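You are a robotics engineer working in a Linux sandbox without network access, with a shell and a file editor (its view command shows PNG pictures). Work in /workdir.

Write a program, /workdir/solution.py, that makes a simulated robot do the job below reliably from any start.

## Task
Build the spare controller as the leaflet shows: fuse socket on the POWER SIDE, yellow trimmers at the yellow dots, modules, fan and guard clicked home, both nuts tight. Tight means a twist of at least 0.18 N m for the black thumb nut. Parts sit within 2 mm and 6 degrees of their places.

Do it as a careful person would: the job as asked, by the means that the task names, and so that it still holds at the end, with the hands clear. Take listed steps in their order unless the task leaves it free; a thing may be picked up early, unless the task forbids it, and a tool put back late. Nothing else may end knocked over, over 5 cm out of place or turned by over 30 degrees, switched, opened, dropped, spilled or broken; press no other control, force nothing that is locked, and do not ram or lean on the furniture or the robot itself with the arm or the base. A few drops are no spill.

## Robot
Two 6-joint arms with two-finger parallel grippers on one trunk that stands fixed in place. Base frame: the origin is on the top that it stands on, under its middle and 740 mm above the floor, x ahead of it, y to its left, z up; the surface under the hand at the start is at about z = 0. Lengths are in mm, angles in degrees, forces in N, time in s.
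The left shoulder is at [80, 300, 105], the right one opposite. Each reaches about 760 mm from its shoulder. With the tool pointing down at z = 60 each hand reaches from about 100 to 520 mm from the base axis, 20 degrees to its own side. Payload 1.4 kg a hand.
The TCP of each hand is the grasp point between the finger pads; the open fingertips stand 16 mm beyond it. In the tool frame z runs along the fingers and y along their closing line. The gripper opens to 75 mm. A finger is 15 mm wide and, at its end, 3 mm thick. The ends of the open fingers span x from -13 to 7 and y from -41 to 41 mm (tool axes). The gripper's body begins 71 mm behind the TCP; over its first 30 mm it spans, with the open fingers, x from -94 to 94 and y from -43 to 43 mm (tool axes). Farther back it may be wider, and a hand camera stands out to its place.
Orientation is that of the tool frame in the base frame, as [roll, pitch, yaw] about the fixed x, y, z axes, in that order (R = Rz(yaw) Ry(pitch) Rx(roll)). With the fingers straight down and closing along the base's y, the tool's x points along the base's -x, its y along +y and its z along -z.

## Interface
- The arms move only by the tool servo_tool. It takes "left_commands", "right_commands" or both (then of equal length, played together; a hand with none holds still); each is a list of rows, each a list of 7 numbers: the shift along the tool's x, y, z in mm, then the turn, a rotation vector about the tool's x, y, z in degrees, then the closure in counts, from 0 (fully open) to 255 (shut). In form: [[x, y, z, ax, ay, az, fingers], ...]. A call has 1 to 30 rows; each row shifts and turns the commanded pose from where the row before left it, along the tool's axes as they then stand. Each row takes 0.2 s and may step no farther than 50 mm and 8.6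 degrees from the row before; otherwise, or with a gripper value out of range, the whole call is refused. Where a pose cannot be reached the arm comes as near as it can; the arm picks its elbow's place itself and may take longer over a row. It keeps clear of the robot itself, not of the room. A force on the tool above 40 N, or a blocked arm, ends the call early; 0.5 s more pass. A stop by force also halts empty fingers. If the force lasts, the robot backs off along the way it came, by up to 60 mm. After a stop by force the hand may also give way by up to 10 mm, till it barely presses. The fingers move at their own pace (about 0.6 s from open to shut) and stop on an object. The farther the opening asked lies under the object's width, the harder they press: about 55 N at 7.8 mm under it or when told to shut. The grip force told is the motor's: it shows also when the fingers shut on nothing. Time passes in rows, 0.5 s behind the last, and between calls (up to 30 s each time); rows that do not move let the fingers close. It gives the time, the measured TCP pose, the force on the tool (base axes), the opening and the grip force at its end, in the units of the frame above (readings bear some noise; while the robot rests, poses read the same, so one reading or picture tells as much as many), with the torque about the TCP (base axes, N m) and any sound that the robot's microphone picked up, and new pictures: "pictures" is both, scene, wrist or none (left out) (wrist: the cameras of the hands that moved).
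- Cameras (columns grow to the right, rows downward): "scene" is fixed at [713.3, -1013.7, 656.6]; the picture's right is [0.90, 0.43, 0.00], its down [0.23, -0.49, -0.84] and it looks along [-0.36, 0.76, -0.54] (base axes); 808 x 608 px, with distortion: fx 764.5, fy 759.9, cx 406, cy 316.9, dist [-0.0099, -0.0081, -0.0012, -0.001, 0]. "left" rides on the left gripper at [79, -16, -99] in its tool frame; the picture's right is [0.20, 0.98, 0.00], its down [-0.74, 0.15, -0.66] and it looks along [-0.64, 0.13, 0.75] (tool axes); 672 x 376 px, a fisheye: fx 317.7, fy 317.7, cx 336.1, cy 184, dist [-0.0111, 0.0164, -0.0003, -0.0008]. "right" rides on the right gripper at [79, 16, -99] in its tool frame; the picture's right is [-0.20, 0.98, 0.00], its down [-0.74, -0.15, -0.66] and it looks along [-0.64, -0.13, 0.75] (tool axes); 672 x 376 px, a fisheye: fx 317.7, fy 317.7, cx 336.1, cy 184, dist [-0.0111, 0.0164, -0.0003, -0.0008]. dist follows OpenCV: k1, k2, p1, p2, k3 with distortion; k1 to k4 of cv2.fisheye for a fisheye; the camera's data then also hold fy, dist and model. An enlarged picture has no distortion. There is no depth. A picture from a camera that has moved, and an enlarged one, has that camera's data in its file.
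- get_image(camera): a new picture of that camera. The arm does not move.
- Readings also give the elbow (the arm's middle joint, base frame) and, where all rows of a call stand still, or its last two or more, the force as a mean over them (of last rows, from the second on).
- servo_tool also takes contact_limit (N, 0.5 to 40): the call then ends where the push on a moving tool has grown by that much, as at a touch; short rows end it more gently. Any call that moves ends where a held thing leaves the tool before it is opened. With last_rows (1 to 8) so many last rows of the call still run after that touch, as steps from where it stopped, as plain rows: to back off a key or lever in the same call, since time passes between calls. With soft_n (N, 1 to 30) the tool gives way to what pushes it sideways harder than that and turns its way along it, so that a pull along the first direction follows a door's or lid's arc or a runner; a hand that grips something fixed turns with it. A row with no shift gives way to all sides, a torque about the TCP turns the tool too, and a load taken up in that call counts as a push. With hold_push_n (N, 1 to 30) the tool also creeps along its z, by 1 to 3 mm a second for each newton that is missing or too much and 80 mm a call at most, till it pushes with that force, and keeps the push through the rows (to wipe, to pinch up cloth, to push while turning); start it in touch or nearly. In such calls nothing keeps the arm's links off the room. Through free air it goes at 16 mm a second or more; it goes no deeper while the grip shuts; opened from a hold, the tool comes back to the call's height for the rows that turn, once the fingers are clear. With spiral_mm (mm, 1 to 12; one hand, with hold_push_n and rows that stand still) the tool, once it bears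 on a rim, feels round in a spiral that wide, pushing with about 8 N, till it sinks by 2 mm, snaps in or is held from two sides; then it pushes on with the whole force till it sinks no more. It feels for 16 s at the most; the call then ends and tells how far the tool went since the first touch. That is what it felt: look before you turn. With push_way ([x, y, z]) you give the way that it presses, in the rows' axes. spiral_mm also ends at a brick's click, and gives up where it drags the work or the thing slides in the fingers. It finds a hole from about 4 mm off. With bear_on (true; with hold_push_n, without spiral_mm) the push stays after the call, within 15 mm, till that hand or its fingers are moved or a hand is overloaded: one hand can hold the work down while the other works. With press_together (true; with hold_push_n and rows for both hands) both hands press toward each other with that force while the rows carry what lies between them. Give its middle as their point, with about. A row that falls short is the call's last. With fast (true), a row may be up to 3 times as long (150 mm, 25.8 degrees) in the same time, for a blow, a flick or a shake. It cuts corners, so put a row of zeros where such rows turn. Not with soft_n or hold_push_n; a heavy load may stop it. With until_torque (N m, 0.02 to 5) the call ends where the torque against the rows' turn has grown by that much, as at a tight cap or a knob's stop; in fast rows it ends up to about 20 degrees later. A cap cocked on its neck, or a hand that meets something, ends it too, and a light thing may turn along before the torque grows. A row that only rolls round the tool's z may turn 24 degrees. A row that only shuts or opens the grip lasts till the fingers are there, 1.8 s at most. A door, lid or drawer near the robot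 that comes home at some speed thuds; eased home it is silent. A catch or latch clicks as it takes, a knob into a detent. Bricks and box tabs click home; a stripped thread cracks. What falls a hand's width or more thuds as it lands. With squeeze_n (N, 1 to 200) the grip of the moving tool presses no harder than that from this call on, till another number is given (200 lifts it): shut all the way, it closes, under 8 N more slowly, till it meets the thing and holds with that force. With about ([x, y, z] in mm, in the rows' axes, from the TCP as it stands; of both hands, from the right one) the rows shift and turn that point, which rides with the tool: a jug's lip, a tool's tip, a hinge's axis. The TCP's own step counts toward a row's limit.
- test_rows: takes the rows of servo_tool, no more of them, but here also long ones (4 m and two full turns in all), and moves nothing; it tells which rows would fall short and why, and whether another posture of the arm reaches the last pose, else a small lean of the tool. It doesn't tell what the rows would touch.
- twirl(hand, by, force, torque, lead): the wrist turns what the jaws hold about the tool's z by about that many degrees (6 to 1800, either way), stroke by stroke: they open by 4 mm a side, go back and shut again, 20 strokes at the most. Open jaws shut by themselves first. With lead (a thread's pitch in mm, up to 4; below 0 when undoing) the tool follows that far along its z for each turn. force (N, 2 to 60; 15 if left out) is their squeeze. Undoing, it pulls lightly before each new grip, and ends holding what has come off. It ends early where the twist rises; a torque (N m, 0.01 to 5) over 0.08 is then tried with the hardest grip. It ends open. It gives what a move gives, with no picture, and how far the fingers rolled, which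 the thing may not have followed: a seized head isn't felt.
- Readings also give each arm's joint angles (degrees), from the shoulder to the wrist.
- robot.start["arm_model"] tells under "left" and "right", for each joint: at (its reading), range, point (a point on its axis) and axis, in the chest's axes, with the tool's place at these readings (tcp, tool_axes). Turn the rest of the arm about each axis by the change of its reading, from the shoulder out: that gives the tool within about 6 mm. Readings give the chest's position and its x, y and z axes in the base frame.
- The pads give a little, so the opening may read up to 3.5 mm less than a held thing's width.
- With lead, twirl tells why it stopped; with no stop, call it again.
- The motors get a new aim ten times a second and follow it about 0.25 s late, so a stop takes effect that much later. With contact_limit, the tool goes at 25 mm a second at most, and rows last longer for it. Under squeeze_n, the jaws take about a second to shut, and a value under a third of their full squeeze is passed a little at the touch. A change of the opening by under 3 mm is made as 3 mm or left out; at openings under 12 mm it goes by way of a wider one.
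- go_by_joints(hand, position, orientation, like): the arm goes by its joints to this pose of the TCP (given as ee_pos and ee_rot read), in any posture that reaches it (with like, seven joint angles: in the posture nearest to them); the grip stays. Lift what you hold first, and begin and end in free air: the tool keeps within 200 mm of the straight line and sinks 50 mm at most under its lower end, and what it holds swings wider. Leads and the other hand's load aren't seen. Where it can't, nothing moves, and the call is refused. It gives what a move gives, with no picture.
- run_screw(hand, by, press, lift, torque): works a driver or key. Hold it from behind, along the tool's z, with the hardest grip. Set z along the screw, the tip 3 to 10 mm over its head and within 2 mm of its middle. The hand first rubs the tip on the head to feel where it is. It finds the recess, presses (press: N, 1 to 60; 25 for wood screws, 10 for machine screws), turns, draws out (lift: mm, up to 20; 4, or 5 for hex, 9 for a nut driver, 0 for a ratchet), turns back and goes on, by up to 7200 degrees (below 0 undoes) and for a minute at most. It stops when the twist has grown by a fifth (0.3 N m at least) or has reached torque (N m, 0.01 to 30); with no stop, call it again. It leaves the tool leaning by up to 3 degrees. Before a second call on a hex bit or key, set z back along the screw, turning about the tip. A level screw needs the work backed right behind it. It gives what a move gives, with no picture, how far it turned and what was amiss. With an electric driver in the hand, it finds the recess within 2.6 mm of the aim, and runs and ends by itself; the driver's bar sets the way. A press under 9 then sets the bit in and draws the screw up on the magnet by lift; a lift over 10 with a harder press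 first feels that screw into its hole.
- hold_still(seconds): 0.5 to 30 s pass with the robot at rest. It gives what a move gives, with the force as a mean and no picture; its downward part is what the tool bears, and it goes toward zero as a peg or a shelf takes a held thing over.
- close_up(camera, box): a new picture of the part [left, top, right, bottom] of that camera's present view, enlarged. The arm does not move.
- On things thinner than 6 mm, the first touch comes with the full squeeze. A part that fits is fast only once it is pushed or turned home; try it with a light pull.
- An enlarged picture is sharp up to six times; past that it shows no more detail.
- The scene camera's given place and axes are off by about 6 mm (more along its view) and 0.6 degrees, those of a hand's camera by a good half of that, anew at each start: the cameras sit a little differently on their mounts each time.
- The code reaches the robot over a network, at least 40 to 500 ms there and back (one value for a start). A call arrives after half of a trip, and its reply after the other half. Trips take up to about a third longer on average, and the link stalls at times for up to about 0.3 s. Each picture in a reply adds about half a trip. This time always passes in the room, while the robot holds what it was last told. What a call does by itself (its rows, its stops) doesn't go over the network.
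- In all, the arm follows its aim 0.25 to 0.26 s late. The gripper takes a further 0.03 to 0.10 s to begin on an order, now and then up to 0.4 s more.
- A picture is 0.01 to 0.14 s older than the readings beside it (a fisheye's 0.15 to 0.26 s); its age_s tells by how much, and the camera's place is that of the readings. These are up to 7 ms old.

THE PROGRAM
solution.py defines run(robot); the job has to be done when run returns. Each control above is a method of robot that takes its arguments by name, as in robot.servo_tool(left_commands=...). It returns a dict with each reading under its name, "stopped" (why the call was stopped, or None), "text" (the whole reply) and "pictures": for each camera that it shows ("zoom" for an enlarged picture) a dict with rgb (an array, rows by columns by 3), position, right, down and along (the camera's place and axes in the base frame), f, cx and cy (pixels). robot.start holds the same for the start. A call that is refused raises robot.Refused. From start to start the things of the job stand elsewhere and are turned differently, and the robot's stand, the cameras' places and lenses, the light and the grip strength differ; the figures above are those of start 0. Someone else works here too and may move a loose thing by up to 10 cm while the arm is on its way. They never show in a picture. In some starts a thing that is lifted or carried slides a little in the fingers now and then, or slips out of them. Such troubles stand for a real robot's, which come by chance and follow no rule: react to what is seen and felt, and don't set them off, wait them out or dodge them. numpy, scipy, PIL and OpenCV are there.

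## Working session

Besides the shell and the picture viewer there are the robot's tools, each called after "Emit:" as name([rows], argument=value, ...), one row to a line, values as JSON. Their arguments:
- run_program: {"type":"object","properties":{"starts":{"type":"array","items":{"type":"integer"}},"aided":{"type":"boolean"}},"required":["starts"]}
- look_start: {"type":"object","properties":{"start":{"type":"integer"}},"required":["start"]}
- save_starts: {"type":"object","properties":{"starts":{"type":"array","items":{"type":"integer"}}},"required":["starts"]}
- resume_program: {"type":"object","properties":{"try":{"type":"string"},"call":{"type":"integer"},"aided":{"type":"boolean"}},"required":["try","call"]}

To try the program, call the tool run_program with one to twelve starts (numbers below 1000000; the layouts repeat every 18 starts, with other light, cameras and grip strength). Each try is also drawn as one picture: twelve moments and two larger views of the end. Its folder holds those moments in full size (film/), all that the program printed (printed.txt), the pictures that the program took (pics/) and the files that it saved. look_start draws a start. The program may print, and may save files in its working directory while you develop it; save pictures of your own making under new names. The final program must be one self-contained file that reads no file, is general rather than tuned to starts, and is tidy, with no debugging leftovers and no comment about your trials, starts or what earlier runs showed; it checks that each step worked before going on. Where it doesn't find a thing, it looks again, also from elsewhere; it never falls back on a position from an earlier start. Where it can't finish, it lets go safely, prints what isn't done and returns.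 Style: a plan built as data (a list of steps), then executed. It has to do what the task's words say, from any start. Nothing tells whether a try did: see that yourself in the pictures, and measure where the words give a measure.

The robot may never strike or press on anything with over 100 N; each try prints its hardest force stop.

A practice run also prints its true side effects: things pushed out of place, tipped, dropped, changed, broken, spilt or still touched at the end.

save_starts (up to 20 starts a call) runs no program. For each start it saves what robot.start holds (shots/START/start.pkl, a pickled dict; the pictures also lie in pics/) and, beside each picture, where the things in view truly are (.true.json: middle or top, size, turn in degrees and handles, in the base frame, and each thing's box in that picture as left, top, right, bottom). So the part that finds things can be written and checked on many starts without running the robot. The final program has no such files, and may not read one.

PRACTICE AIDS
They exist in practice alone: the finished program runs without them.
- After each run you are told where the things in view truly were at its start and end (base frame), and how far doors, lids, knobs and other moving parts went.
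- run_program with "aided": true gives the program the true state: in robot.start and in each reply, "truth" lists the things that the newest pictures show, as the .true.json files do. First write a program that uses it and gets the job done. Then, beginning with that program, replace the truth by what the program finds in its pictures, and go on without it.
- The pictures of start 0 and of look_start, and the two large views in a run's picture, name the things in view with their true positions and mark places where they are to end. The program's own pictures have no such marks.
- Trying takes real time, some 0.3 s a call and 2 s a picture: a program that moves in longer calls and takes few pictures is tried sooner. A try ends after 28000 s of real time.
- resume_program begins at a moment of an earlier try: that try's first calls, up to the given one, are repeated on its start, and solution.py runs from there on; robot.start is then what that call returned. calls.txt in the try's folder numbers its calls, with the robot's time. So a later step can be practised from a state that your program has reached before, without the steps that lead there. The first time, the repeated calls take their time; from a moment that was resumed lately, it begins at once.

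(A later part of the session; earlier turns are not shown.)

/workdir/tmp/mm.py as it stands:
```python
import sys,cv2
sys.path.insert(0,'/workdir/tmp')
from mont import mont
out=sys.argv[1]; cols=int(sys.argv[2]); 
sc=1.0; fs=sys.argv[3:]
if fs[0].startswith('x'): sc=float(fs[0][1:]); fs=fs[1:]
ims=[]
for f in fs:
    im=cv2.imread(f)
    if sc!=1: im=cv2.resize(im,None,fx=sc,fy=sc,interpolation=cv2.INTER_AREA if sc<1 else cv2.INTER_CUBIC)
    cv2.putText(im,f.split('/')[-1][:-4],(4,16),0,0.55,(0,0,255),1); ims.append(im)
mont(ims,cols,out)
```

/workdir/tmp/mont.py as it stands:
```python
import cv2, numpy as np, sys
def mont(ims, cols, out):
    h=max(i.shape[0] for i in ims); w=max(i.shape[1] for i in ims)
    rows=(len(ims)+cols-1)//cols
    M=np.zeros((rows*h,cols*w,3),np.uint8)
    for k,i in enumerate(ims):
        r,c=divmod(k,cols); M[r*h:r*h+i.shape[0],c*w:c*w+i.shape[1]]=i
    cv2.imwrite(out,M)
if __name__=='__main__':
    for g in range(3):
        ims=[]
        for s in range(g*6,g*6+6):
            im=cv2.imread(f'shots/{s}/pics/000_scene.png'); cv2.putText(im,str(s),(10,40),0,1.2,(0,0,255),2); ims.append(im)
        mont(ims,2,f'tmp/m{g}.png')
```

```bash
cd /workdir; python3 - <<'E'
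import json,pickle
for s in [0,18,36,1,19,37,10,1000]:
    seen={}
    for c in ['scene','left','right']:
        for t in json.load(open(f'/workdir/shots/{s}/pics/000_{c}.true.json'))['things']:
            seen[(t['name'],tuple(t['centre']))]=t
    d=pickle.load(open(f'/workdir/shots/{s}/start.pkl','rb'));p=d['pictures']['scene']
    print('---',s,p['position'],p['along'],p['f'],d['pictures']['right']['f'],d['pictures']['right']['cx'],d['right_ee_pos'], '; '.join(f"{t['name'].split()[-1]} {t['centre'][0]:.0f},{t['centre'][1]:.0f},{t['centre'][2]:.0f} y{t['yaw']:.0f}" for k,t in sorted(seen.items())[:7] if 'letter' not in t['name']))
E
python3 tmp/mm.py tmp/a.png 3 x0.6 shots/{18,36,19,37,1000,1001}/pics/000_scene.png
```

```text
--- 0 [  713.3 -1013.7   656.6] [-0.3646  0.7596 -0.5386] 764.5 317.7 336.1 [397.6, -296.1, 120.5] fan 570,-146,10 y113; nut 393,-315,8 y164; nut 465,-36,8 y-20; hood 299,84,23 y129; board 185,-197,10 y51; leaflet 611,45,133 y-45; driver 378,-226,12 y-53
--- 18 [  378.2 -1085.7  1220.9] [-0.0109  0.6048 -0.7963] 831.0 317.7 336.1 [397.9, -296.1, 120.4] fan 570,-146,10 y113; nut 393,-315,8 y164; nut 465,-36,8 y-20; hood 299,84,23 y129; board 185,-197,10 y51; leaflet 611,45,133 y-45
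--- 36 [  329.3 -1070.   1234.9] [ 0.026   0.5892 -0.8076] 831.0 317.7 336.1 [397.9, -295.8, 120.0] fan 570,-146,10 y113; nut 393,-315,8 y164; nut 465,-36,8 y-20; hood 299,84,23 y129; board 185,-197,10 y51; leaflet 611,45,133 y-45
--- 1 [  35.2 -357.  1102. ] [ 0.3123  0.0921 -0.9455] 633.7 317.7 336.1 [397.3, -296.6, 120.5] fan 622,-205,10 y105; nut 451,-105,8 y85; nut 468,-41,8 y-59; hood 340,220,23 y20; board 121,44,16 y129; leaflet 611,45,133 y-45
--- 19 [ 200.9 -362.9 1146.9] [ 0.1652  0.088  -0.9823] 692.7 317.7 336.1 [397.0, -296.5, 120.5] fan 622,-205,10 y105; nut 451,-105,8 y85; nut 468,-41,8 y-59; hood 340,220,23 y20; board 121,44,16 y129; leaflet 611,45,133 y-45
--- 37 [-480.5  -19.7 1207.1] [ 0.5978 -0.1238 -0.792 ] 831.0 317.7 336.1 [397.4, -296.6, 120.9] fan 622,-205,10 y105; nut 451,-105,8 y85; nut 468,-41,8 y-59; hood 340,220,23 y20; board 121,44,16 y129; leaflet 611,45,133 y-45
--- 10 [-237.1   13.4 1443.7] [ 0.3498  0.2287 -0.9085] 831.0 317.7 336.1 [397.3, -295.6, 120.5] fan 436,207,10 y172; nut 416,496,8 y-156; nut 464,320,8 y21; hood 472,662,23 y-127; board 306,707,15 y91; driver 195,7,8 y140
--- 1000 [  -5.5  101.7 1161.2] [ 0.2274  0.1241 -0.9659] 630.1 317.7 336.1 [397.4, -295.8, 120.5] fan 436,207,10 y172; nut 416,496,8 y-156; nut 464,320,8 y21; hood 472,662,23 y-127; board 306,707,15 y91; driver 195,7,8 y140
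```

View /workdir/tmp/a.png

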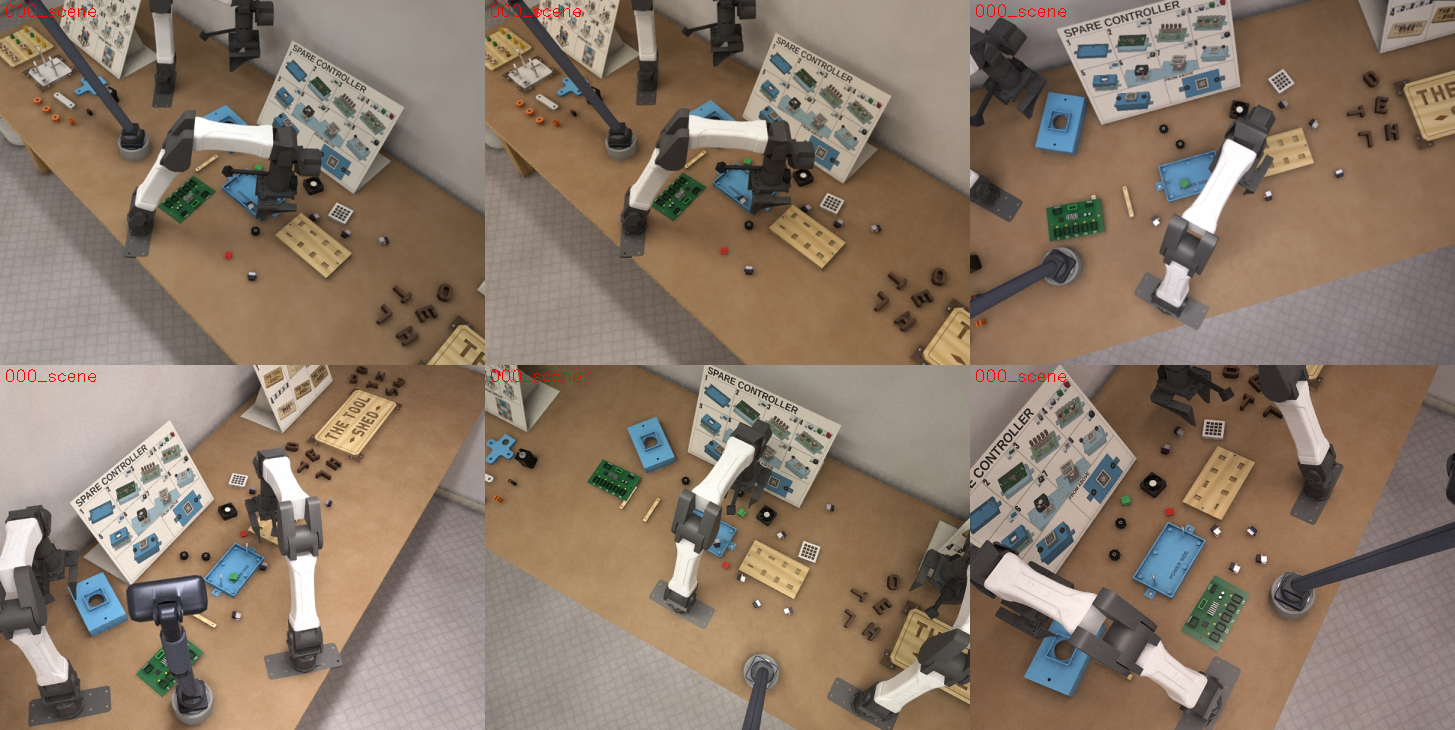

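```bash
cd /workdir; cat > tmp/kin0.py <<'E'
import pickle,numpy as np
from scipy.spatial.transform import Rotation as Ro
np.set_printoptions(precision=2,suppress=True)
for s in [0,6,14]:
  d=pickle.load(open(f'/workdir/shots/{s}/start.pkl','rb'))
  for h in ['left','right']:
    m=d['arm_model'][h]
    at=np.array(m['at']); P=np.array(m['point']); A=np.array(m['axis'])
    q=np.array([0,0,0,90,90,90,0.])
    T=np.eye(4); pts=[];axs=[]
    for i in range(7):
        pts.append(T[:3,:3]@P[i]+T[:3,3]); axs.append(T[:3,:3]@A[i])
        if i==2: continue
        R=Ro.from_rotvec(A[i]/np.linalg.norm(A[i])*np.radians(q[i]-at[i])).as_matrix()
        M=np.eye(4);M[:3,:3]=R;M[:3,3]=P[i]-R@P[i];T=T@M
    print(s,h,np.array(pts).tolist().__repr__()[:0],[list(np.round(p,1).tolist()) for p in pts],[np.round(a,2).tolist() for a in axs],T[:3,:3]@m['tcp']+T[:3,3],(T[:3,:3]@np.array(m['tool_axes']).T).ravel(),m['range'],d['chest position'])
E
python3 tmp/kin0.py
```

```text
0 left  [[60.0, 300.0, -40.9], [80.0, 300.0, 0.0], [80.0, 300.0, 0.0], [79.9, 300.0, 264.1], [324.9, 300.0, 324.1], [364.5, 300.0, 250.0], [325.0, 300.0, 214.7]] [[0.0, 0.0, -1.0], [0.0, 1.0, 0.0], [0.0, 0.0, 0.0], [0.0, 1.0, -0.0], [0.0, 1.0, -0.0], [1.0, -0.0, 0.0], [-0.0, -0.0, 1.0]] [281.06 300.01  83.76] [-1. -0.  0. -0.  1.  0. -0. -0. -1.] [[-148.0, 173.0], [-88.0, 118.0], [0.0, 0.0], [2.0, 175.0], [-88.0, 88.0], [2.0, 178.0], [-118.0, 118.0]] [-0.1, -0.1, 104.9]
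0 right  [[60.0, -300.0, -40.9], [80.0, -299.9, -0.0], [80.0, -299.9, -0.0], [80.0, -300.0, 264.1], [325.0, -300.0, 324.1], [364.4, -300.0, 250.1], [324.9, -300.0, 214.7]] [[0.0, 0.0, 1.0], [0.0, 1.0, 0.0], [0.0, 0.0, 0.0], [0.0, 1.0, -0.0], [0.0, 1.0, 0.0], [-1.0, 0.0, 0.0], [-0.0, -0.0, -1.0]] [ 280.99 -300.     83.71] [-1.  0. -0.  0.  1. -0. -0. -0. -1.] [[-148.0, 173.0], [-88.0, 118.0], [0.0, 0.0], [2.0, 175.0], [-88.0, 88.0], [2.0, 178.0], [-118.0, 118.0]] [-0.1, -0.1, 104.9]
6 left  [[60.0, 300.0, -40.9], [80.0, 300.0, 0.0], [80.0, 300.0, 0.0], [80.0, 300.0, 264.0], [325.0, 300.0, 324.0], [364.4, 300.0, 250.0], [325.0, 300.0, 214.7]] [[0.0, 0.0, -1.0], [0.0, 1.0, 0.0], [0.0, 0.0, 0.0], [0.0, 1.0, -0.0], [0.0, 1.0, -0.0], [1.0, -0.0, -0.0], [-0.0, -0.0, 1.0]] [280.98 300.02  83.73] [-1.  0.  0. -0.  1.  0.  0.  0. -1.] [[-148.0, 173.0], [-88.0, 118.0], [0.0, 0.0], [2.0, 175.0], [-88.0, 88.0], [2.0, 178.0], [-118.0, 118.0]] [0.1, 0.0, 105.2]
6 right  [[60.0, -300.0, -40.9], [80.0, -299.9, 0.0], [80.0, -299.9, 0.0], [80.0, -300.0, 264.1], [325.0, -300.0, 324.0], [364.5, -300.0, 250.0], [325.0, -300.0, 214.7]] [[0.0, 0.0, 1.0], [-0.0, 1.0, 0.0], [0.0, 0.0, 0.0], [-0.0, 1.0, 0.0], [-0.0, 1.0, 0.0], [-1.0, -0.0, 0.0], [-0.0, 0.0, -1.0]] [ 280.98 -300.     83.74] [-1.  0. -0.  0.  1.  0.  0.  0. -1.] [[-148.0, 173.0], [-88.0, 118.0], [0.0, 0.0], [2.0, 175.0], [-88.0, 88.0], [2.0, 178.0], [-118.0, 118.0]] [0.1, 0.0, 105.2]
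14 left  [[60.0, 300.0, -40.9], [80.0, 300.0, 0.0], [80.0, 300.0, 0.0], [80.0, 299.9, 264.0], [325.0, 299.9, 324.0], [364.5, 300.0, 250.0], [325.0, 300.0, 214.7]] [[0.0, 0.0, -1.0], [-0.0, 1.0, 0.0], [0.0, 0.0, 0.0], [-0.0, 1.0, -0.0], [-0.0, 1.0, -0.0], [1.0, 0.0, -0.0], [0.0, 0.0, 1.0]] [281.02 300.03  83.69] [-1.  0. -0.  0.  1. -0.  0. -0. -1.] [[-148.0, 173.0], [-88.0, 118.0], [0.0, 0.0], [2.0, 175.0], [-88.0, 88.0], [2.0, 178.0], [-118.0, 118.0]] [0.1, -0.0, 105.0]
14 right  [[60.0, -300.0, -40.9], [80.0, -299.9, 0.0], [80.0, -299.9, 0.0], [80.0, -300.0, 264.0], [325.0, -300.0, 324.1], [364.5, -300.0, 250.0], [325.0, -300.0, 214.7]] [[0.0, 0.0, 1.0], [0.0, 1.0, 0.0], [0.0, 0.0, 0.0], [0.0, 1.0, 0.0], [0.0, 1.0, -0.0], [-1.0, 0.0, 0.0], [-0.0, 0.0, -1.0]] [ 280.95 -299.98   83.73] [-1. -0. -0. -0.  1.  0.  0.  0. -1.] [[-148.0, 173.0], [-88.0, 118.0], [0.0, 0.0], [2.0, 175.0], [-88.0, 88.0], [2.0, 178.0], [-118.0, 118.0]] [0.1, -0.0, 105.0]
```

```bash
mkdir -p /workdir/dev; cd /workdir; cat > dev/xlib.py <<'E'
"""exploration helpers (development only)"""
import numpy as np, cv2, pickle, time
from scipy.spatial.transform import Rotation as Ro
np.set_printoptions(precision=2,suppress=True,linewidth=200)
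def rot(v): return Ro.from_rotvec(np.radians(v)).as_matrix()
def pose(p=(0,0,0),R=None):
    T=np.eye(4); T[:3,3]=p
    if R is not None: T[:3,:3]=R
    return T
inv=np.linalg.inv
def rv(R): return np.degrees(Ro.from_matrix(R[:3,:3]).as_rotvec())
SIDE={'left':1,'right':-1}
DOWN=np.diag([-1.,1,-1])
LO=np.array([-148,-88,2,-88,-88,-118.]); HI=np.array([173,118,175,88,88,118.])
def frames(hand,q):
    """q: yaw(ccw), shoulder, elbow, pitch, side, roll"""
    T=pose((60,300*SIDE[hand],0),rot((0,0,q[0]))); F=[T]
    T=T@pose((20,0,105),rot((0,q[1],0))); F.append(T)
    T=T@pose((0,0,264),rot((0,q[2],0))); F.append(T)
    T=T@pose((-60,0,245),rot((0,q[3],0))); F.append(T)
    T=T@pose((0,0,74),rot((q[4],0,0))); F.append(T)
    T=T@pose((0,0,0),rot((0,0,q[5]))); F.append(T)
    F.append(T@pose((44,0,166.3)))
    return F
def fk(hand,q): return frames(hand,q)[-1]
def toq(hand,j):
    s=-SIDE[hand]
    return np.array([s*j[0],j[1],j[3],j[4],s*(j[5]-90),s*j[6]])
def ik(hand,T):
    W=T[:3,3]-T[:3,:3]@(44,0,166.3)-(60,300*SIDE[hand],105)
    a=np.degrees(np.arctan2(W[1],W[0])); R=rot((0,0,-a))@T[:3,:3]; z=R[:,2]
    side=-np.degrees(np.arcsin(z[1])); pitch=np.degrees(np.arctan2(z[0],z[2]))%360
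    r=np.hypot(W[0],W[1])-20-74*np.sin(np.radians(pitch)); h=W[2]-74*np.cos(np.radians(pitch))
    L2=np.hypot(60,245); c=(r*r+h*h-264**2-L2**2)/(2*264*L2)
    if abs(c)>1: return None
    e=np.arccos(c); sh=np.degrees(np.arctan2(r,h)-np.arctan2(L2*np.sin(e),264+L2*c))
    el=np.degrees(e+np.arctan2(60,245))
    M=(rot((0,pitch,0))@rot((side,0,0))).T@R
    q=np.array([a,sh,el,pitch-sh-el,side,np.degrees(np.arctan2(M[1,0],M[0,0]))])
    return q
def ok(q,m=2): return q is not None and (q>LO+m).all() and (q<HI-m).all() and abs(q[0])<145
def read(r,hand): return pose(r[hand+'_ee_pos'],Ro.from_euler('xyz',r[hand+'_ee_rot'],degrees=True).as_matrix())
def camT(p): 
    R=np.c_[p['right'],p['down'],p['along']]; u,_,v=np.linalg.svd(R); return pose(p['position'],u@v)
class X:
    def __init__(s,robot):
        s.robot=robot; s.r=robot.start; s.grip={'left':0,'right':0}; s.n=0
        s.cmd={h:read(s.r,h) for h in SIDE}
        s.mount={h:inv(read(s.r,h))@camT(s.r['pictures'][h]) for h in SIDE if h in s.r['pictures']}
        s.lens={h:p for h,p in s.r['pictures'].items()}
        s.log=[]
    def T(s,h): return read(s.r,h)
    def q(s,h): return toq(h,s.r[h+'_joint angles'])
    def rows(s,h,Ts,**k):
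        rows=[];C=s.cmd[h]
        for T in Ts:
            D=inv(C)@T; n=int(max(np.linalg.norm(D[:3,3])/45,np.linalg.norm(rv(D))/8))+1
            for i in range(n):
                N=pose(C[:3,3]+(T[:3,3]-C[:3,3])/(n-i),C[:3,:3]@rot(rv(inv(C)@T)/(n-i)))
                D=inv(C)@N; rows.append([*map(float,D[:3,3]),*map(float,rv(D)),s.grip[h]]); C=N
        for i in range(0,len(rows),30):
            s.r=s.robot.servo_tool(**{h+'_commands':rows[i:i+30]},**k)
            if s.r['stopped']:
                print('STOP',s.r['stopped']); s.cmd[h]=s.T(h); return False
        s.cmd[h]=C; return True
    def sync(s,h):
        T=s.T(h); s.r=s.robot.go_by_joints(hand=h,position=T[:3,3].tolist(),orientation=list(s.r[h+'_ee_rot'])); s.cmd[h]=T
    def jmove(s,h,T,zmin=0):
        q0=ik(h,s.cmd[h]); q1=ik(h,T); n=int(np.abs(q1-q0).max()/6)+1
        Ts=[fk(h,q0+(q1-q0)*i/n) for i in range(1,n+1)]
        return s.rows(h,Ts)
    def hand(s,h,g,**k):
        s.grip[h]=g; s.r=s.robot.servo_tool(**{h+'_commands':[[0,0,0,0,0,0,g]]},**k)
    def pix(s,cam,P):
        L=s.lens[cam]; C=camT(L) if cam=='scene' else s.T(cam)@s.mount[cam]
        x=(inv(C)@np.r_[P,1])[:3]
        if cam=='scene': return np.array([L['cx']+L['f']*x[0]/x[2],L['cy']+L['fy']*x[1]/x[2]]),x[2]/L['f']
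        r=np.hypot(x[0],x[1]); t=np.arctan2(r,x[2]); d=L['dist']; td=t*(1+d[0]*t**2+d[1]*t**4+d[2]*t**6+d[3]*t**8)
        return np.array([L['cx']+L['f']*td*x[0]/r,L['cy']+L['f']*td*x[1]/r]),np.linalg.norm(x)/L['f']
    def zoom(s,cam,P,rad,tag=''):
        c,mm=s.pix(cam,P); r=rad/mm; H,W=s.lens[cam]['rgb'].shape[:2]
        box=[max(0,c[0]-r),max(0,c[1]-r),min(W,c[0]+r),min(H,c[1]+r)]
        try: z=s.robot.close_up(camera=cam,box=[int(b) for b in box])
        except s.robot.Refused as e: print('refused',e); return None
        p=z['pictures']['zoom']
        s.log.append(dict(tag=tag,cam=cam,pic=p,r={k:v for k,v in s.r.items() if k not in('pictures','text')},cmd=dict(s.cmd)))
        return p
    def save(s): pickle.dump(s.log,open('log.pkl','wb'))
def tool(yaw,tilt=0,side=0): 
    """yaw 0: tool x towards -x; tilt>0: pointing outward (camera low)"""
    return rot((0,0,yaw))@rot((0,-tilt,0))@rot((side,0,0))@DOWN
E
python3 - <<'E'
import sys; sys.path.insert(0,'/workdir/dev')
from xlib import *
for s in [0,6,14]:
    d=pickle.load(open(f'/workdir/shots/{s}/start.pkl','rb'))
    for h in SIDE:
        q=toq(h,d['arm_model'][h]['at']); T=read(d,h); E=inv(T)@fk(h,q)
        print(q,ik(h,T),E[:3,3],rv(E), (inv(T)@camT(d['pictures'][h]))[:3,3])
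print(tool(0,30))
E
```

```text
[-0.56  4.38 98.4  78.2   0.47 -0.46] [-0.56  4.39 98.34 78.27  0.51 -0.46] [-0.04  0.1   0.26] [-0.04 -0.02  0.  ] [ 79.3  -16.59 -98.29]
[ 0.41 26.18 73.62 81.71 -0.38  0.63] [ 0.38 26.12 73.65 81.72 -0.42  0.58] [-0.18  0.1   0.21] [0.04 0.01 0.02] [ 78.57  16.43 -98.86]
[62.13 21.61 81.56 76.61 -0.4  61.88] [62.11 21.63 81.5  76.65 -0.45 61.81] [-0.01 -0.03  0.16] [ 0.02 -0.05  0.05] [ 79.4 -16.2 -98.3]
[ 0.42 26.18 73.6  81.94 -0.29  0.5 ] [ 0.42 26.13 73.66 81.91 -0.32  0.52] [-0.1  -0.1   0.04] [ 0.03  0.02 -0.02] [ 78.71  16.09 -99.33]
[-11.86  25.35  72.74  83.56   0.35 -11.77] [-11.86  25.37  72.69  83.6    0.35 -11.75] [ 0.02 -0.03  0.1 ] [ 0.01 -0.01 -0.01] [ 78.83 -16.53 -98.4 ]
[-58.9    1.59 103.32  74.62   0.32 -58.64] [-58.85   1.59 103.33  74.57   0.31 -58.56] [ 0.3  -0.01 -0.07] [-0.03  0.03 -0.04] [ 79.39  16.24 -99.38]
[[-0.87  0.    0.5 ]
 [ 0.    1.    0.  ]
 [-0.5   0.   -0.87]]
```

```bash
cd /workdir; cat > solution.py <<'E'
import sys; sys.path.insert(0,'/workdir/dev')
from xlib import *
def run(robot):
    x=X(robot); h='right'
    tr=robot.start['truth']
    x.sync(h)
    def look(P,tag,rad,opts,off=(0,0),n=1):
        k=0
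        for yaw,tilt,side,d in opts:
            a=np.degrees(np.arctan2(P[1]+300,P[0]-60))
            R=tool(a+yaw,tilt,side)
            # aim: target at distance d from the camera, along a ray 25 deg from tool z
            ray=R@np.array([-np.sin(np.radians(25)),-0.1,np.cos(np.radians(25))])
            p=np.array(P)-ray*d-R@(79,16,-99)
            T=pose(p,R)
            if not ok(ik(h,T)) or p[2]<70 or (T@(79,16,-99,1))[2]<100: continue
            C=x.cmd[h].copy(); C[2,3]=max(C[2,3],130); 
            if ok(ik(h,C)): x.rows(h,[C])
            x.jmove(h,T); x.zoom(h,P,rad,tag); k+=1
            if k>=n: break
    # gripper
    x.rows(h,[pose(x.cmd[h][:3,3]+(0,0,40),x.cmd[h][:3,:3])])
    for roll in (0,90,-90):
        T=pose((450,-450,400),tool(-20,80)@rot((0,0,roll)))
        x.jmove(h,T); x.zoom('scene',(T@(0,0,-80,1))[:3],170,'grip')
        x.zoom('scene',(T@(0,0,-20,1))[:3],70,'tip')
    x.hand(h,255); x.zoom('scene',(T@(0,0,-20,1))[:3],70,'tip'); x.hand(h,0)
    x.jmove(h,pose((330,-330,200),tool(0,15)))
    B=(390,-240,10)
    rng=np.random.default_rng(0)
    for i in range(22):
        opts=[(rng.uniform(-110,110),rng.uniform(-10,35),rng.uniform(-25,25),rng.uniform(215,300)) for k in range(50)]
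        look(B,'base',125,opts)
    for t in tr:
        if t['name'] in('circuit board','red fuse','terminal block','black thumb nut','motor driver') and np.hypot(t['centre'][0]-60,t['centre'][1]+300)<500:
            for yaw in (-90,0,90):
                opts=[(yaw+rng.uniform(-15,15),rng.uniform(0,20),rng.uniform(-10,10),rng.uniform(190,220)) for k in range(50)]
                look(t['centre'],t['name'],max(t['size'])*.75+3,opts)
    x.save()
E
python3 - <<'E'
import sys; sys.path.insert(0,'/workdir/dev')
from xlib import *
p=pickle.load(open('/workdir/shots/14/start.pkl','rb'))['pictures']['scene']; C=camT(p)
d=C[:3,:3]@((357-p['cx'])/p['f'],(286-p['cy'])/p['f'],1); print(C[:3,3]+d*(10-C[2,3])/d[2])
E
```

```text
[ 396.38 -245.74   10.  ]
```

Emit:
run_program(starts=[14], aided=true)

```text
start 14: the program ran to its end; ended at 295 s after 148 calls; force stops 0; side effects: none; picture: runs/006_start14/film.png
truly, at the start (base frame, mm): circuit board middle [103.0, -90.0, 17.0], turned -162.0 degrees; blue hood middle [260.0, 125.0, 23.0], turned -171.0 degrees; motor driver middle [362.0, -113.0, 8.0], turned -66.0 degrees; motor driver middle [501.0, -565.0, 8.0], turned -64.0 degrees; motor driver middle [403.0, -551.0, 8.0], turned -137.0 degrees; motor driver middle [448.0, -376.0, 8.0], turned -61.0 degrees; motor driver middle [694.0, -363.0, 8.0], turned -62.0 degrees; red fuse middle [273.0, -441.0, 4.0], turned -2.0 degrees; terminal block middle [542.0, -238.0, 7.0], turned -94.0 degrees; radio module middle [543.0, -650.0, 8.0], turned 176.0 degrees; black fan middle [621.0, -259.0, 10.0], turned 63.0 degrees; white fan guard middle [725.0, -443.0, 5.0], turned 79.0 degrees; black thumb nut middle [486.0, -215.0, 8.0],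 turned 41.0 degrees; black thumb nut middle [494.0, -307.0, 8.0], turned 121.0 degrees; leaflet middle [611.0, -26.0, 133.0], turned -45.0 degrees
truly, at the end (base frame, mm): circuit board middle [103.0, -90.0, 17.0], turned -162.0 degrees; blue hood middle [260.0, 125.0, 23.0], turned -171.0 degrees; motor driver middle [362.0, -113.0, 8.0], turned -66.0 degrees; motor driver middle [501.0, -565.0, 8.0], turned -64.0 degrees; motor driver middle [403.0, -551.0, 8.0], turned -137.0 degrees; motor driver middle [448.0, -376.0, 8.0], turned -61.0 degrees; motor driver middle [694.0, -363.0, 8.0], turned -62.0 degrees; red fuse middle [273.0, -441.0, 4.0], turned -2.0 degrees; terminal block middle [542.0, -238.0, 7.0], turned -94.0 degrees; radio module middle [543.0, -650.0, 8.0], turned 176.0 degrees; black fan middle [621.0, -259.0, 10.0], turned 63.0 degrees; white fan guard middle [725.0, -443.0, 5.0], turned 79.0 degrees; black thumb nut middle [486.0, -215.0, 8.0], turned 41.0 degrees; black thumb nut middle [494.0, -307.0, 8.0], turned 121.0 degrees; leaflet middle [611.0, -26.0, 133.0], turned -45.0 degrees; t-shaped letter middle [778.0, -573.0, 9.0], turned -140.0 degrees
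```

```bash
cd /workdir; R=$(ls -d runs/* | tail -1); ls $R/pics/*zoom.png | wc -l; cat $R/printed.txt | head; python3 tmp/mm.py tmp/a.png 3 x0.65 $(ls $R/pics/*zoom.png | head -7)
```

```text
53
```

View /workdir/tmp/a.png

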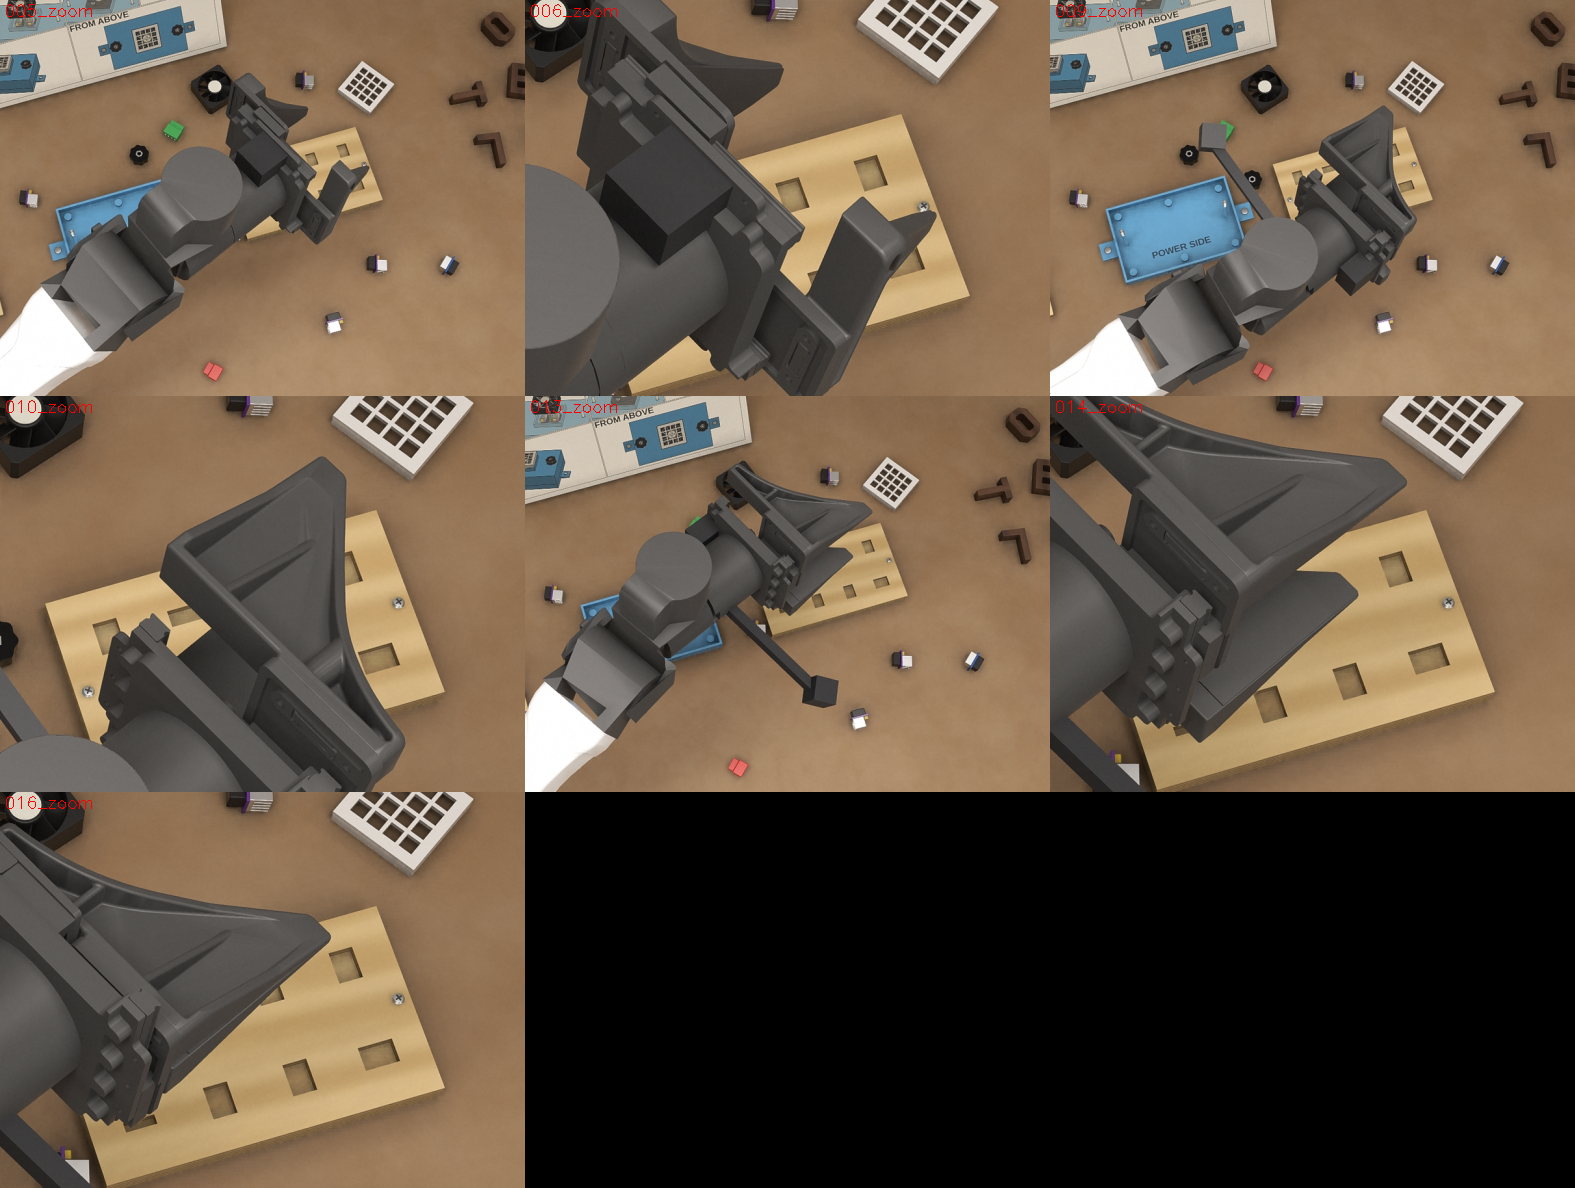

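```bash
cd /workdir; R=runs/006_start14; python3 - <<'E'
import sys; sys.path.insert(0,'/workdir/dev'); sys.path.insert(0,'/workdir/tmp')
from xlib import *
from mont import mont
L=pickle.load(open('/workdir/runs/006_start14/log.pkl','rb'))
print([(i,l['tag']) for i,l in enumerate(L)])
def m(idx,cols,sc,out):
    ims=[]
    for i in idx:
        im=cv2.resize(L[i]['pic']['rgb'][...,::-1],None,fx=sc,fy=sc,interpolation=cv2.INTER_AREA); cv2.putText(im,str(i),(4,16),0,.6,(0,0,255),1); ims.append(im)
    mont(ims,cols,out)
m(range(7,29,2),4,.55,'/workdir/tmp/a.png')
m(range(29,53),6,.42,'/workdir/tmp/b.png')
E
```

```text
[(0, 'grip'), (1, 'tip'), (2, 'grip'), (3, 'tip'), (4, 'grip'), (5, 'tip'), (6, 'tip'), (7, 'base'), (8, 'base'), (9, 'base'), (10, 'base'), (11, 'base'), (12, 'base'), (13, 'base'), (14, 'base'), (15, 'base'), (16, 'base'), (17, 'base'), (18, 'base'), (19, 'base'), (20, 'base'), (21, 'base'), (22, 'base'), (23, 'base'), (24, 'base'), (25, 'base'), (26, 'base'), (27, 'base'), (28, 'base'), (29, 'circuit board'), (30, 'circuit board'), (31, 'circuit board'), (32, 'motor driver'), (33, 'motor driver'), (34, 'motor driver'), (35, 'motor driver'), (36, 'motor driver'), (37, 'motor driver'), (38, 'motor driver'), (39, 'motor driver'), (40, 'motor driver'), (41, 'red fuse'), (42, 'red fuse'), (43, 'red fuse'), (44, 'terminal block'), (45, 'terminal block'), (46, 'terminal block'), (47, 'black thumb nut'), (48, 'black thumb nut'), (49, 'black thumb nut'), (50, 'black thumb nut'), (51, 'black thumb nut'), (52, 'black thumb nut')]
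```

View /workdir/tmp/a.png

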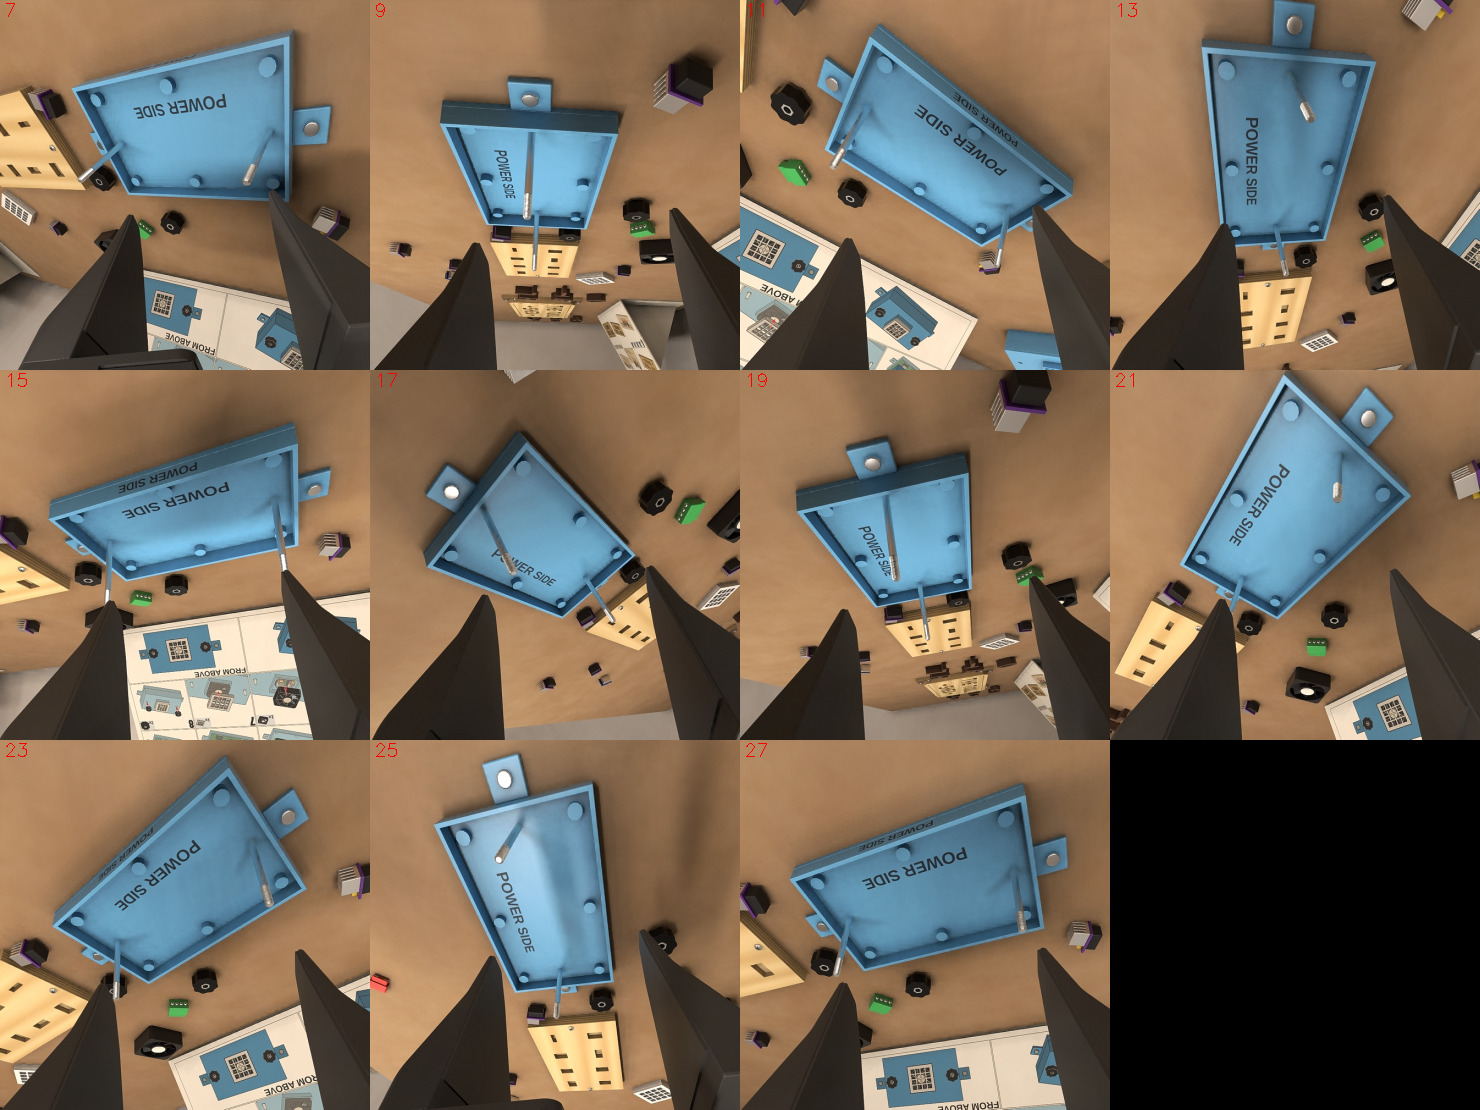

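View /workdir/tmp/b.png

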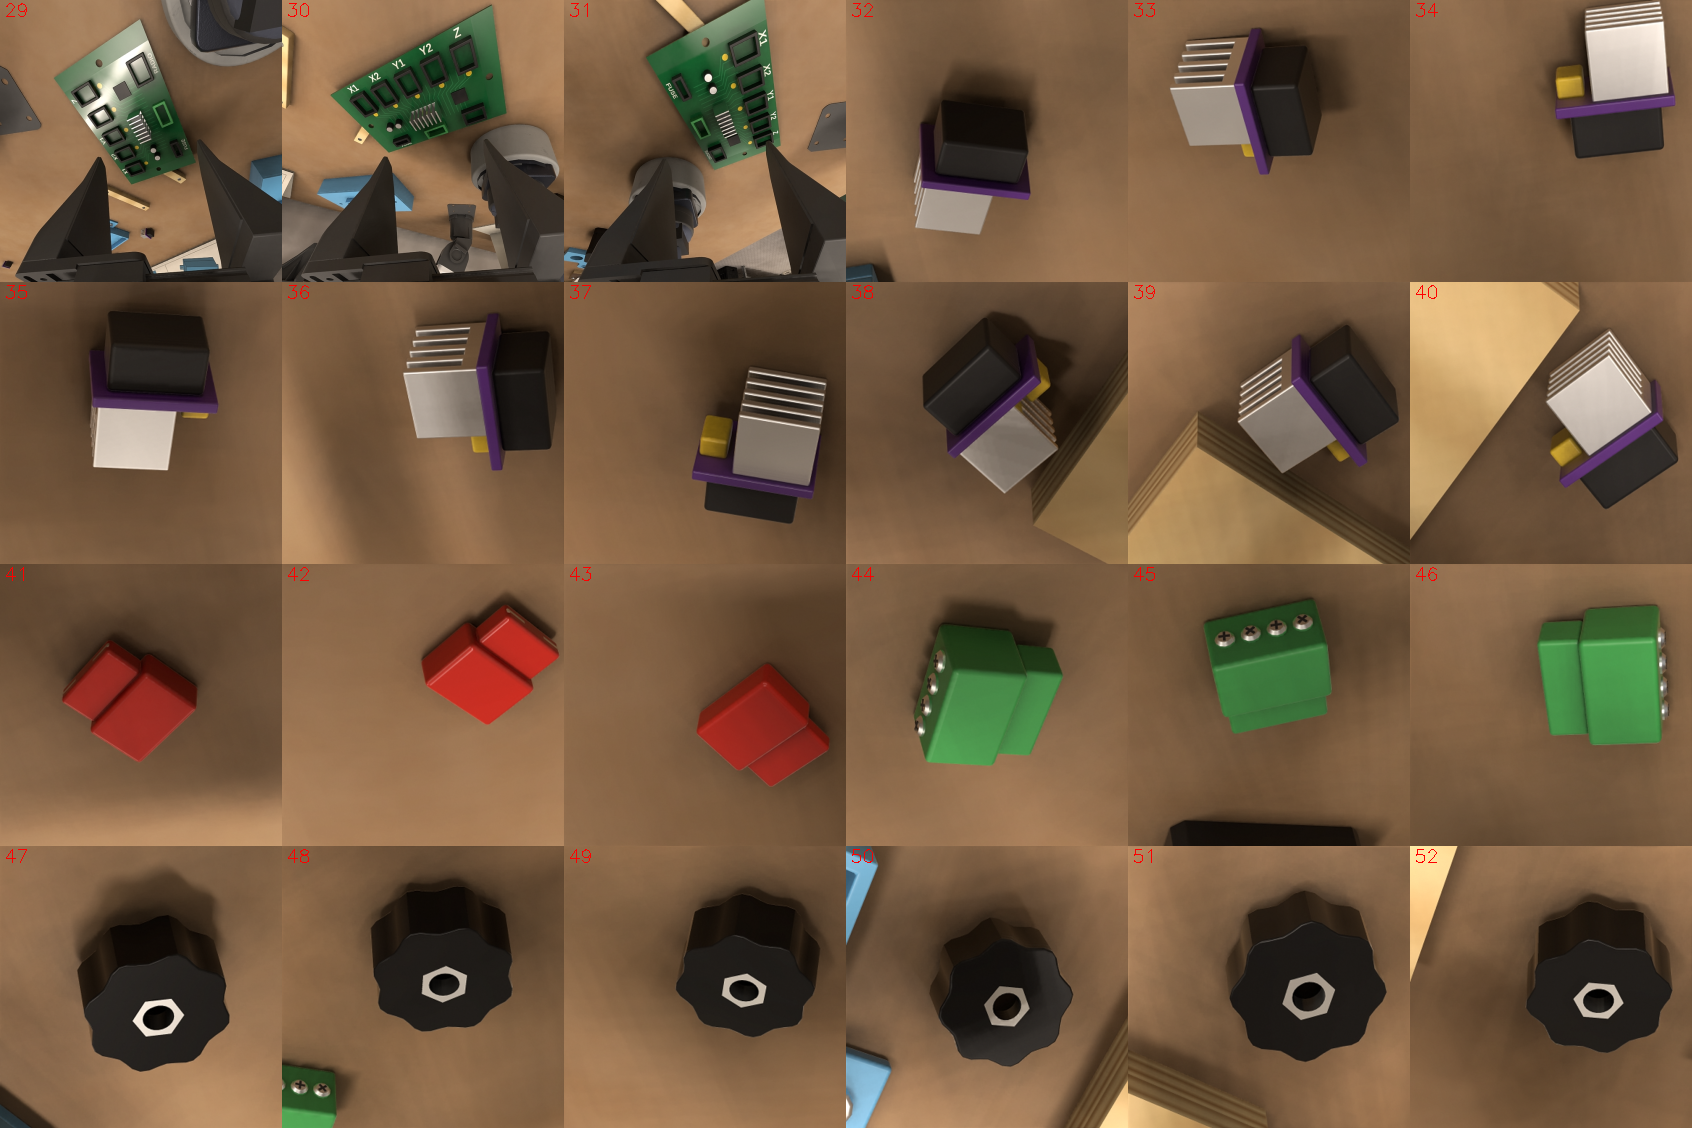

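```bash
cd /workdir; cat > tmp/lv.py <<'E'
import sys; sys.path.insert(0,'/workdir/dev'); sys.path.insert(0,'/workdir/tmp')
from xlib import *
from mont import mont
L=pickle.load(open(sys.argv[1]+'/log.pkl','rb')); cols=int(sys.argv[2]); sc=float(sys.argv[3])
ims=[]
for i in (map(int,sys.argv[4:]) if len(sys.argv)>4 else range(len(L))):
    im=cv2.resize(L[i]['pic']['rgb'][...,::-1],None,fx=sc,fy=sc,interpolation=cv2.INTER_AREA); cv2.putText(im,str(i),(4,16),0,.6,(0,0,255),1); ims.append(im)
mont(ims,cols,'/workdir/tmp/a.png')
E
python3 tmp/lv.py runs/006_start14 2 1 13 27 33 37
```

```text
(no output)
```

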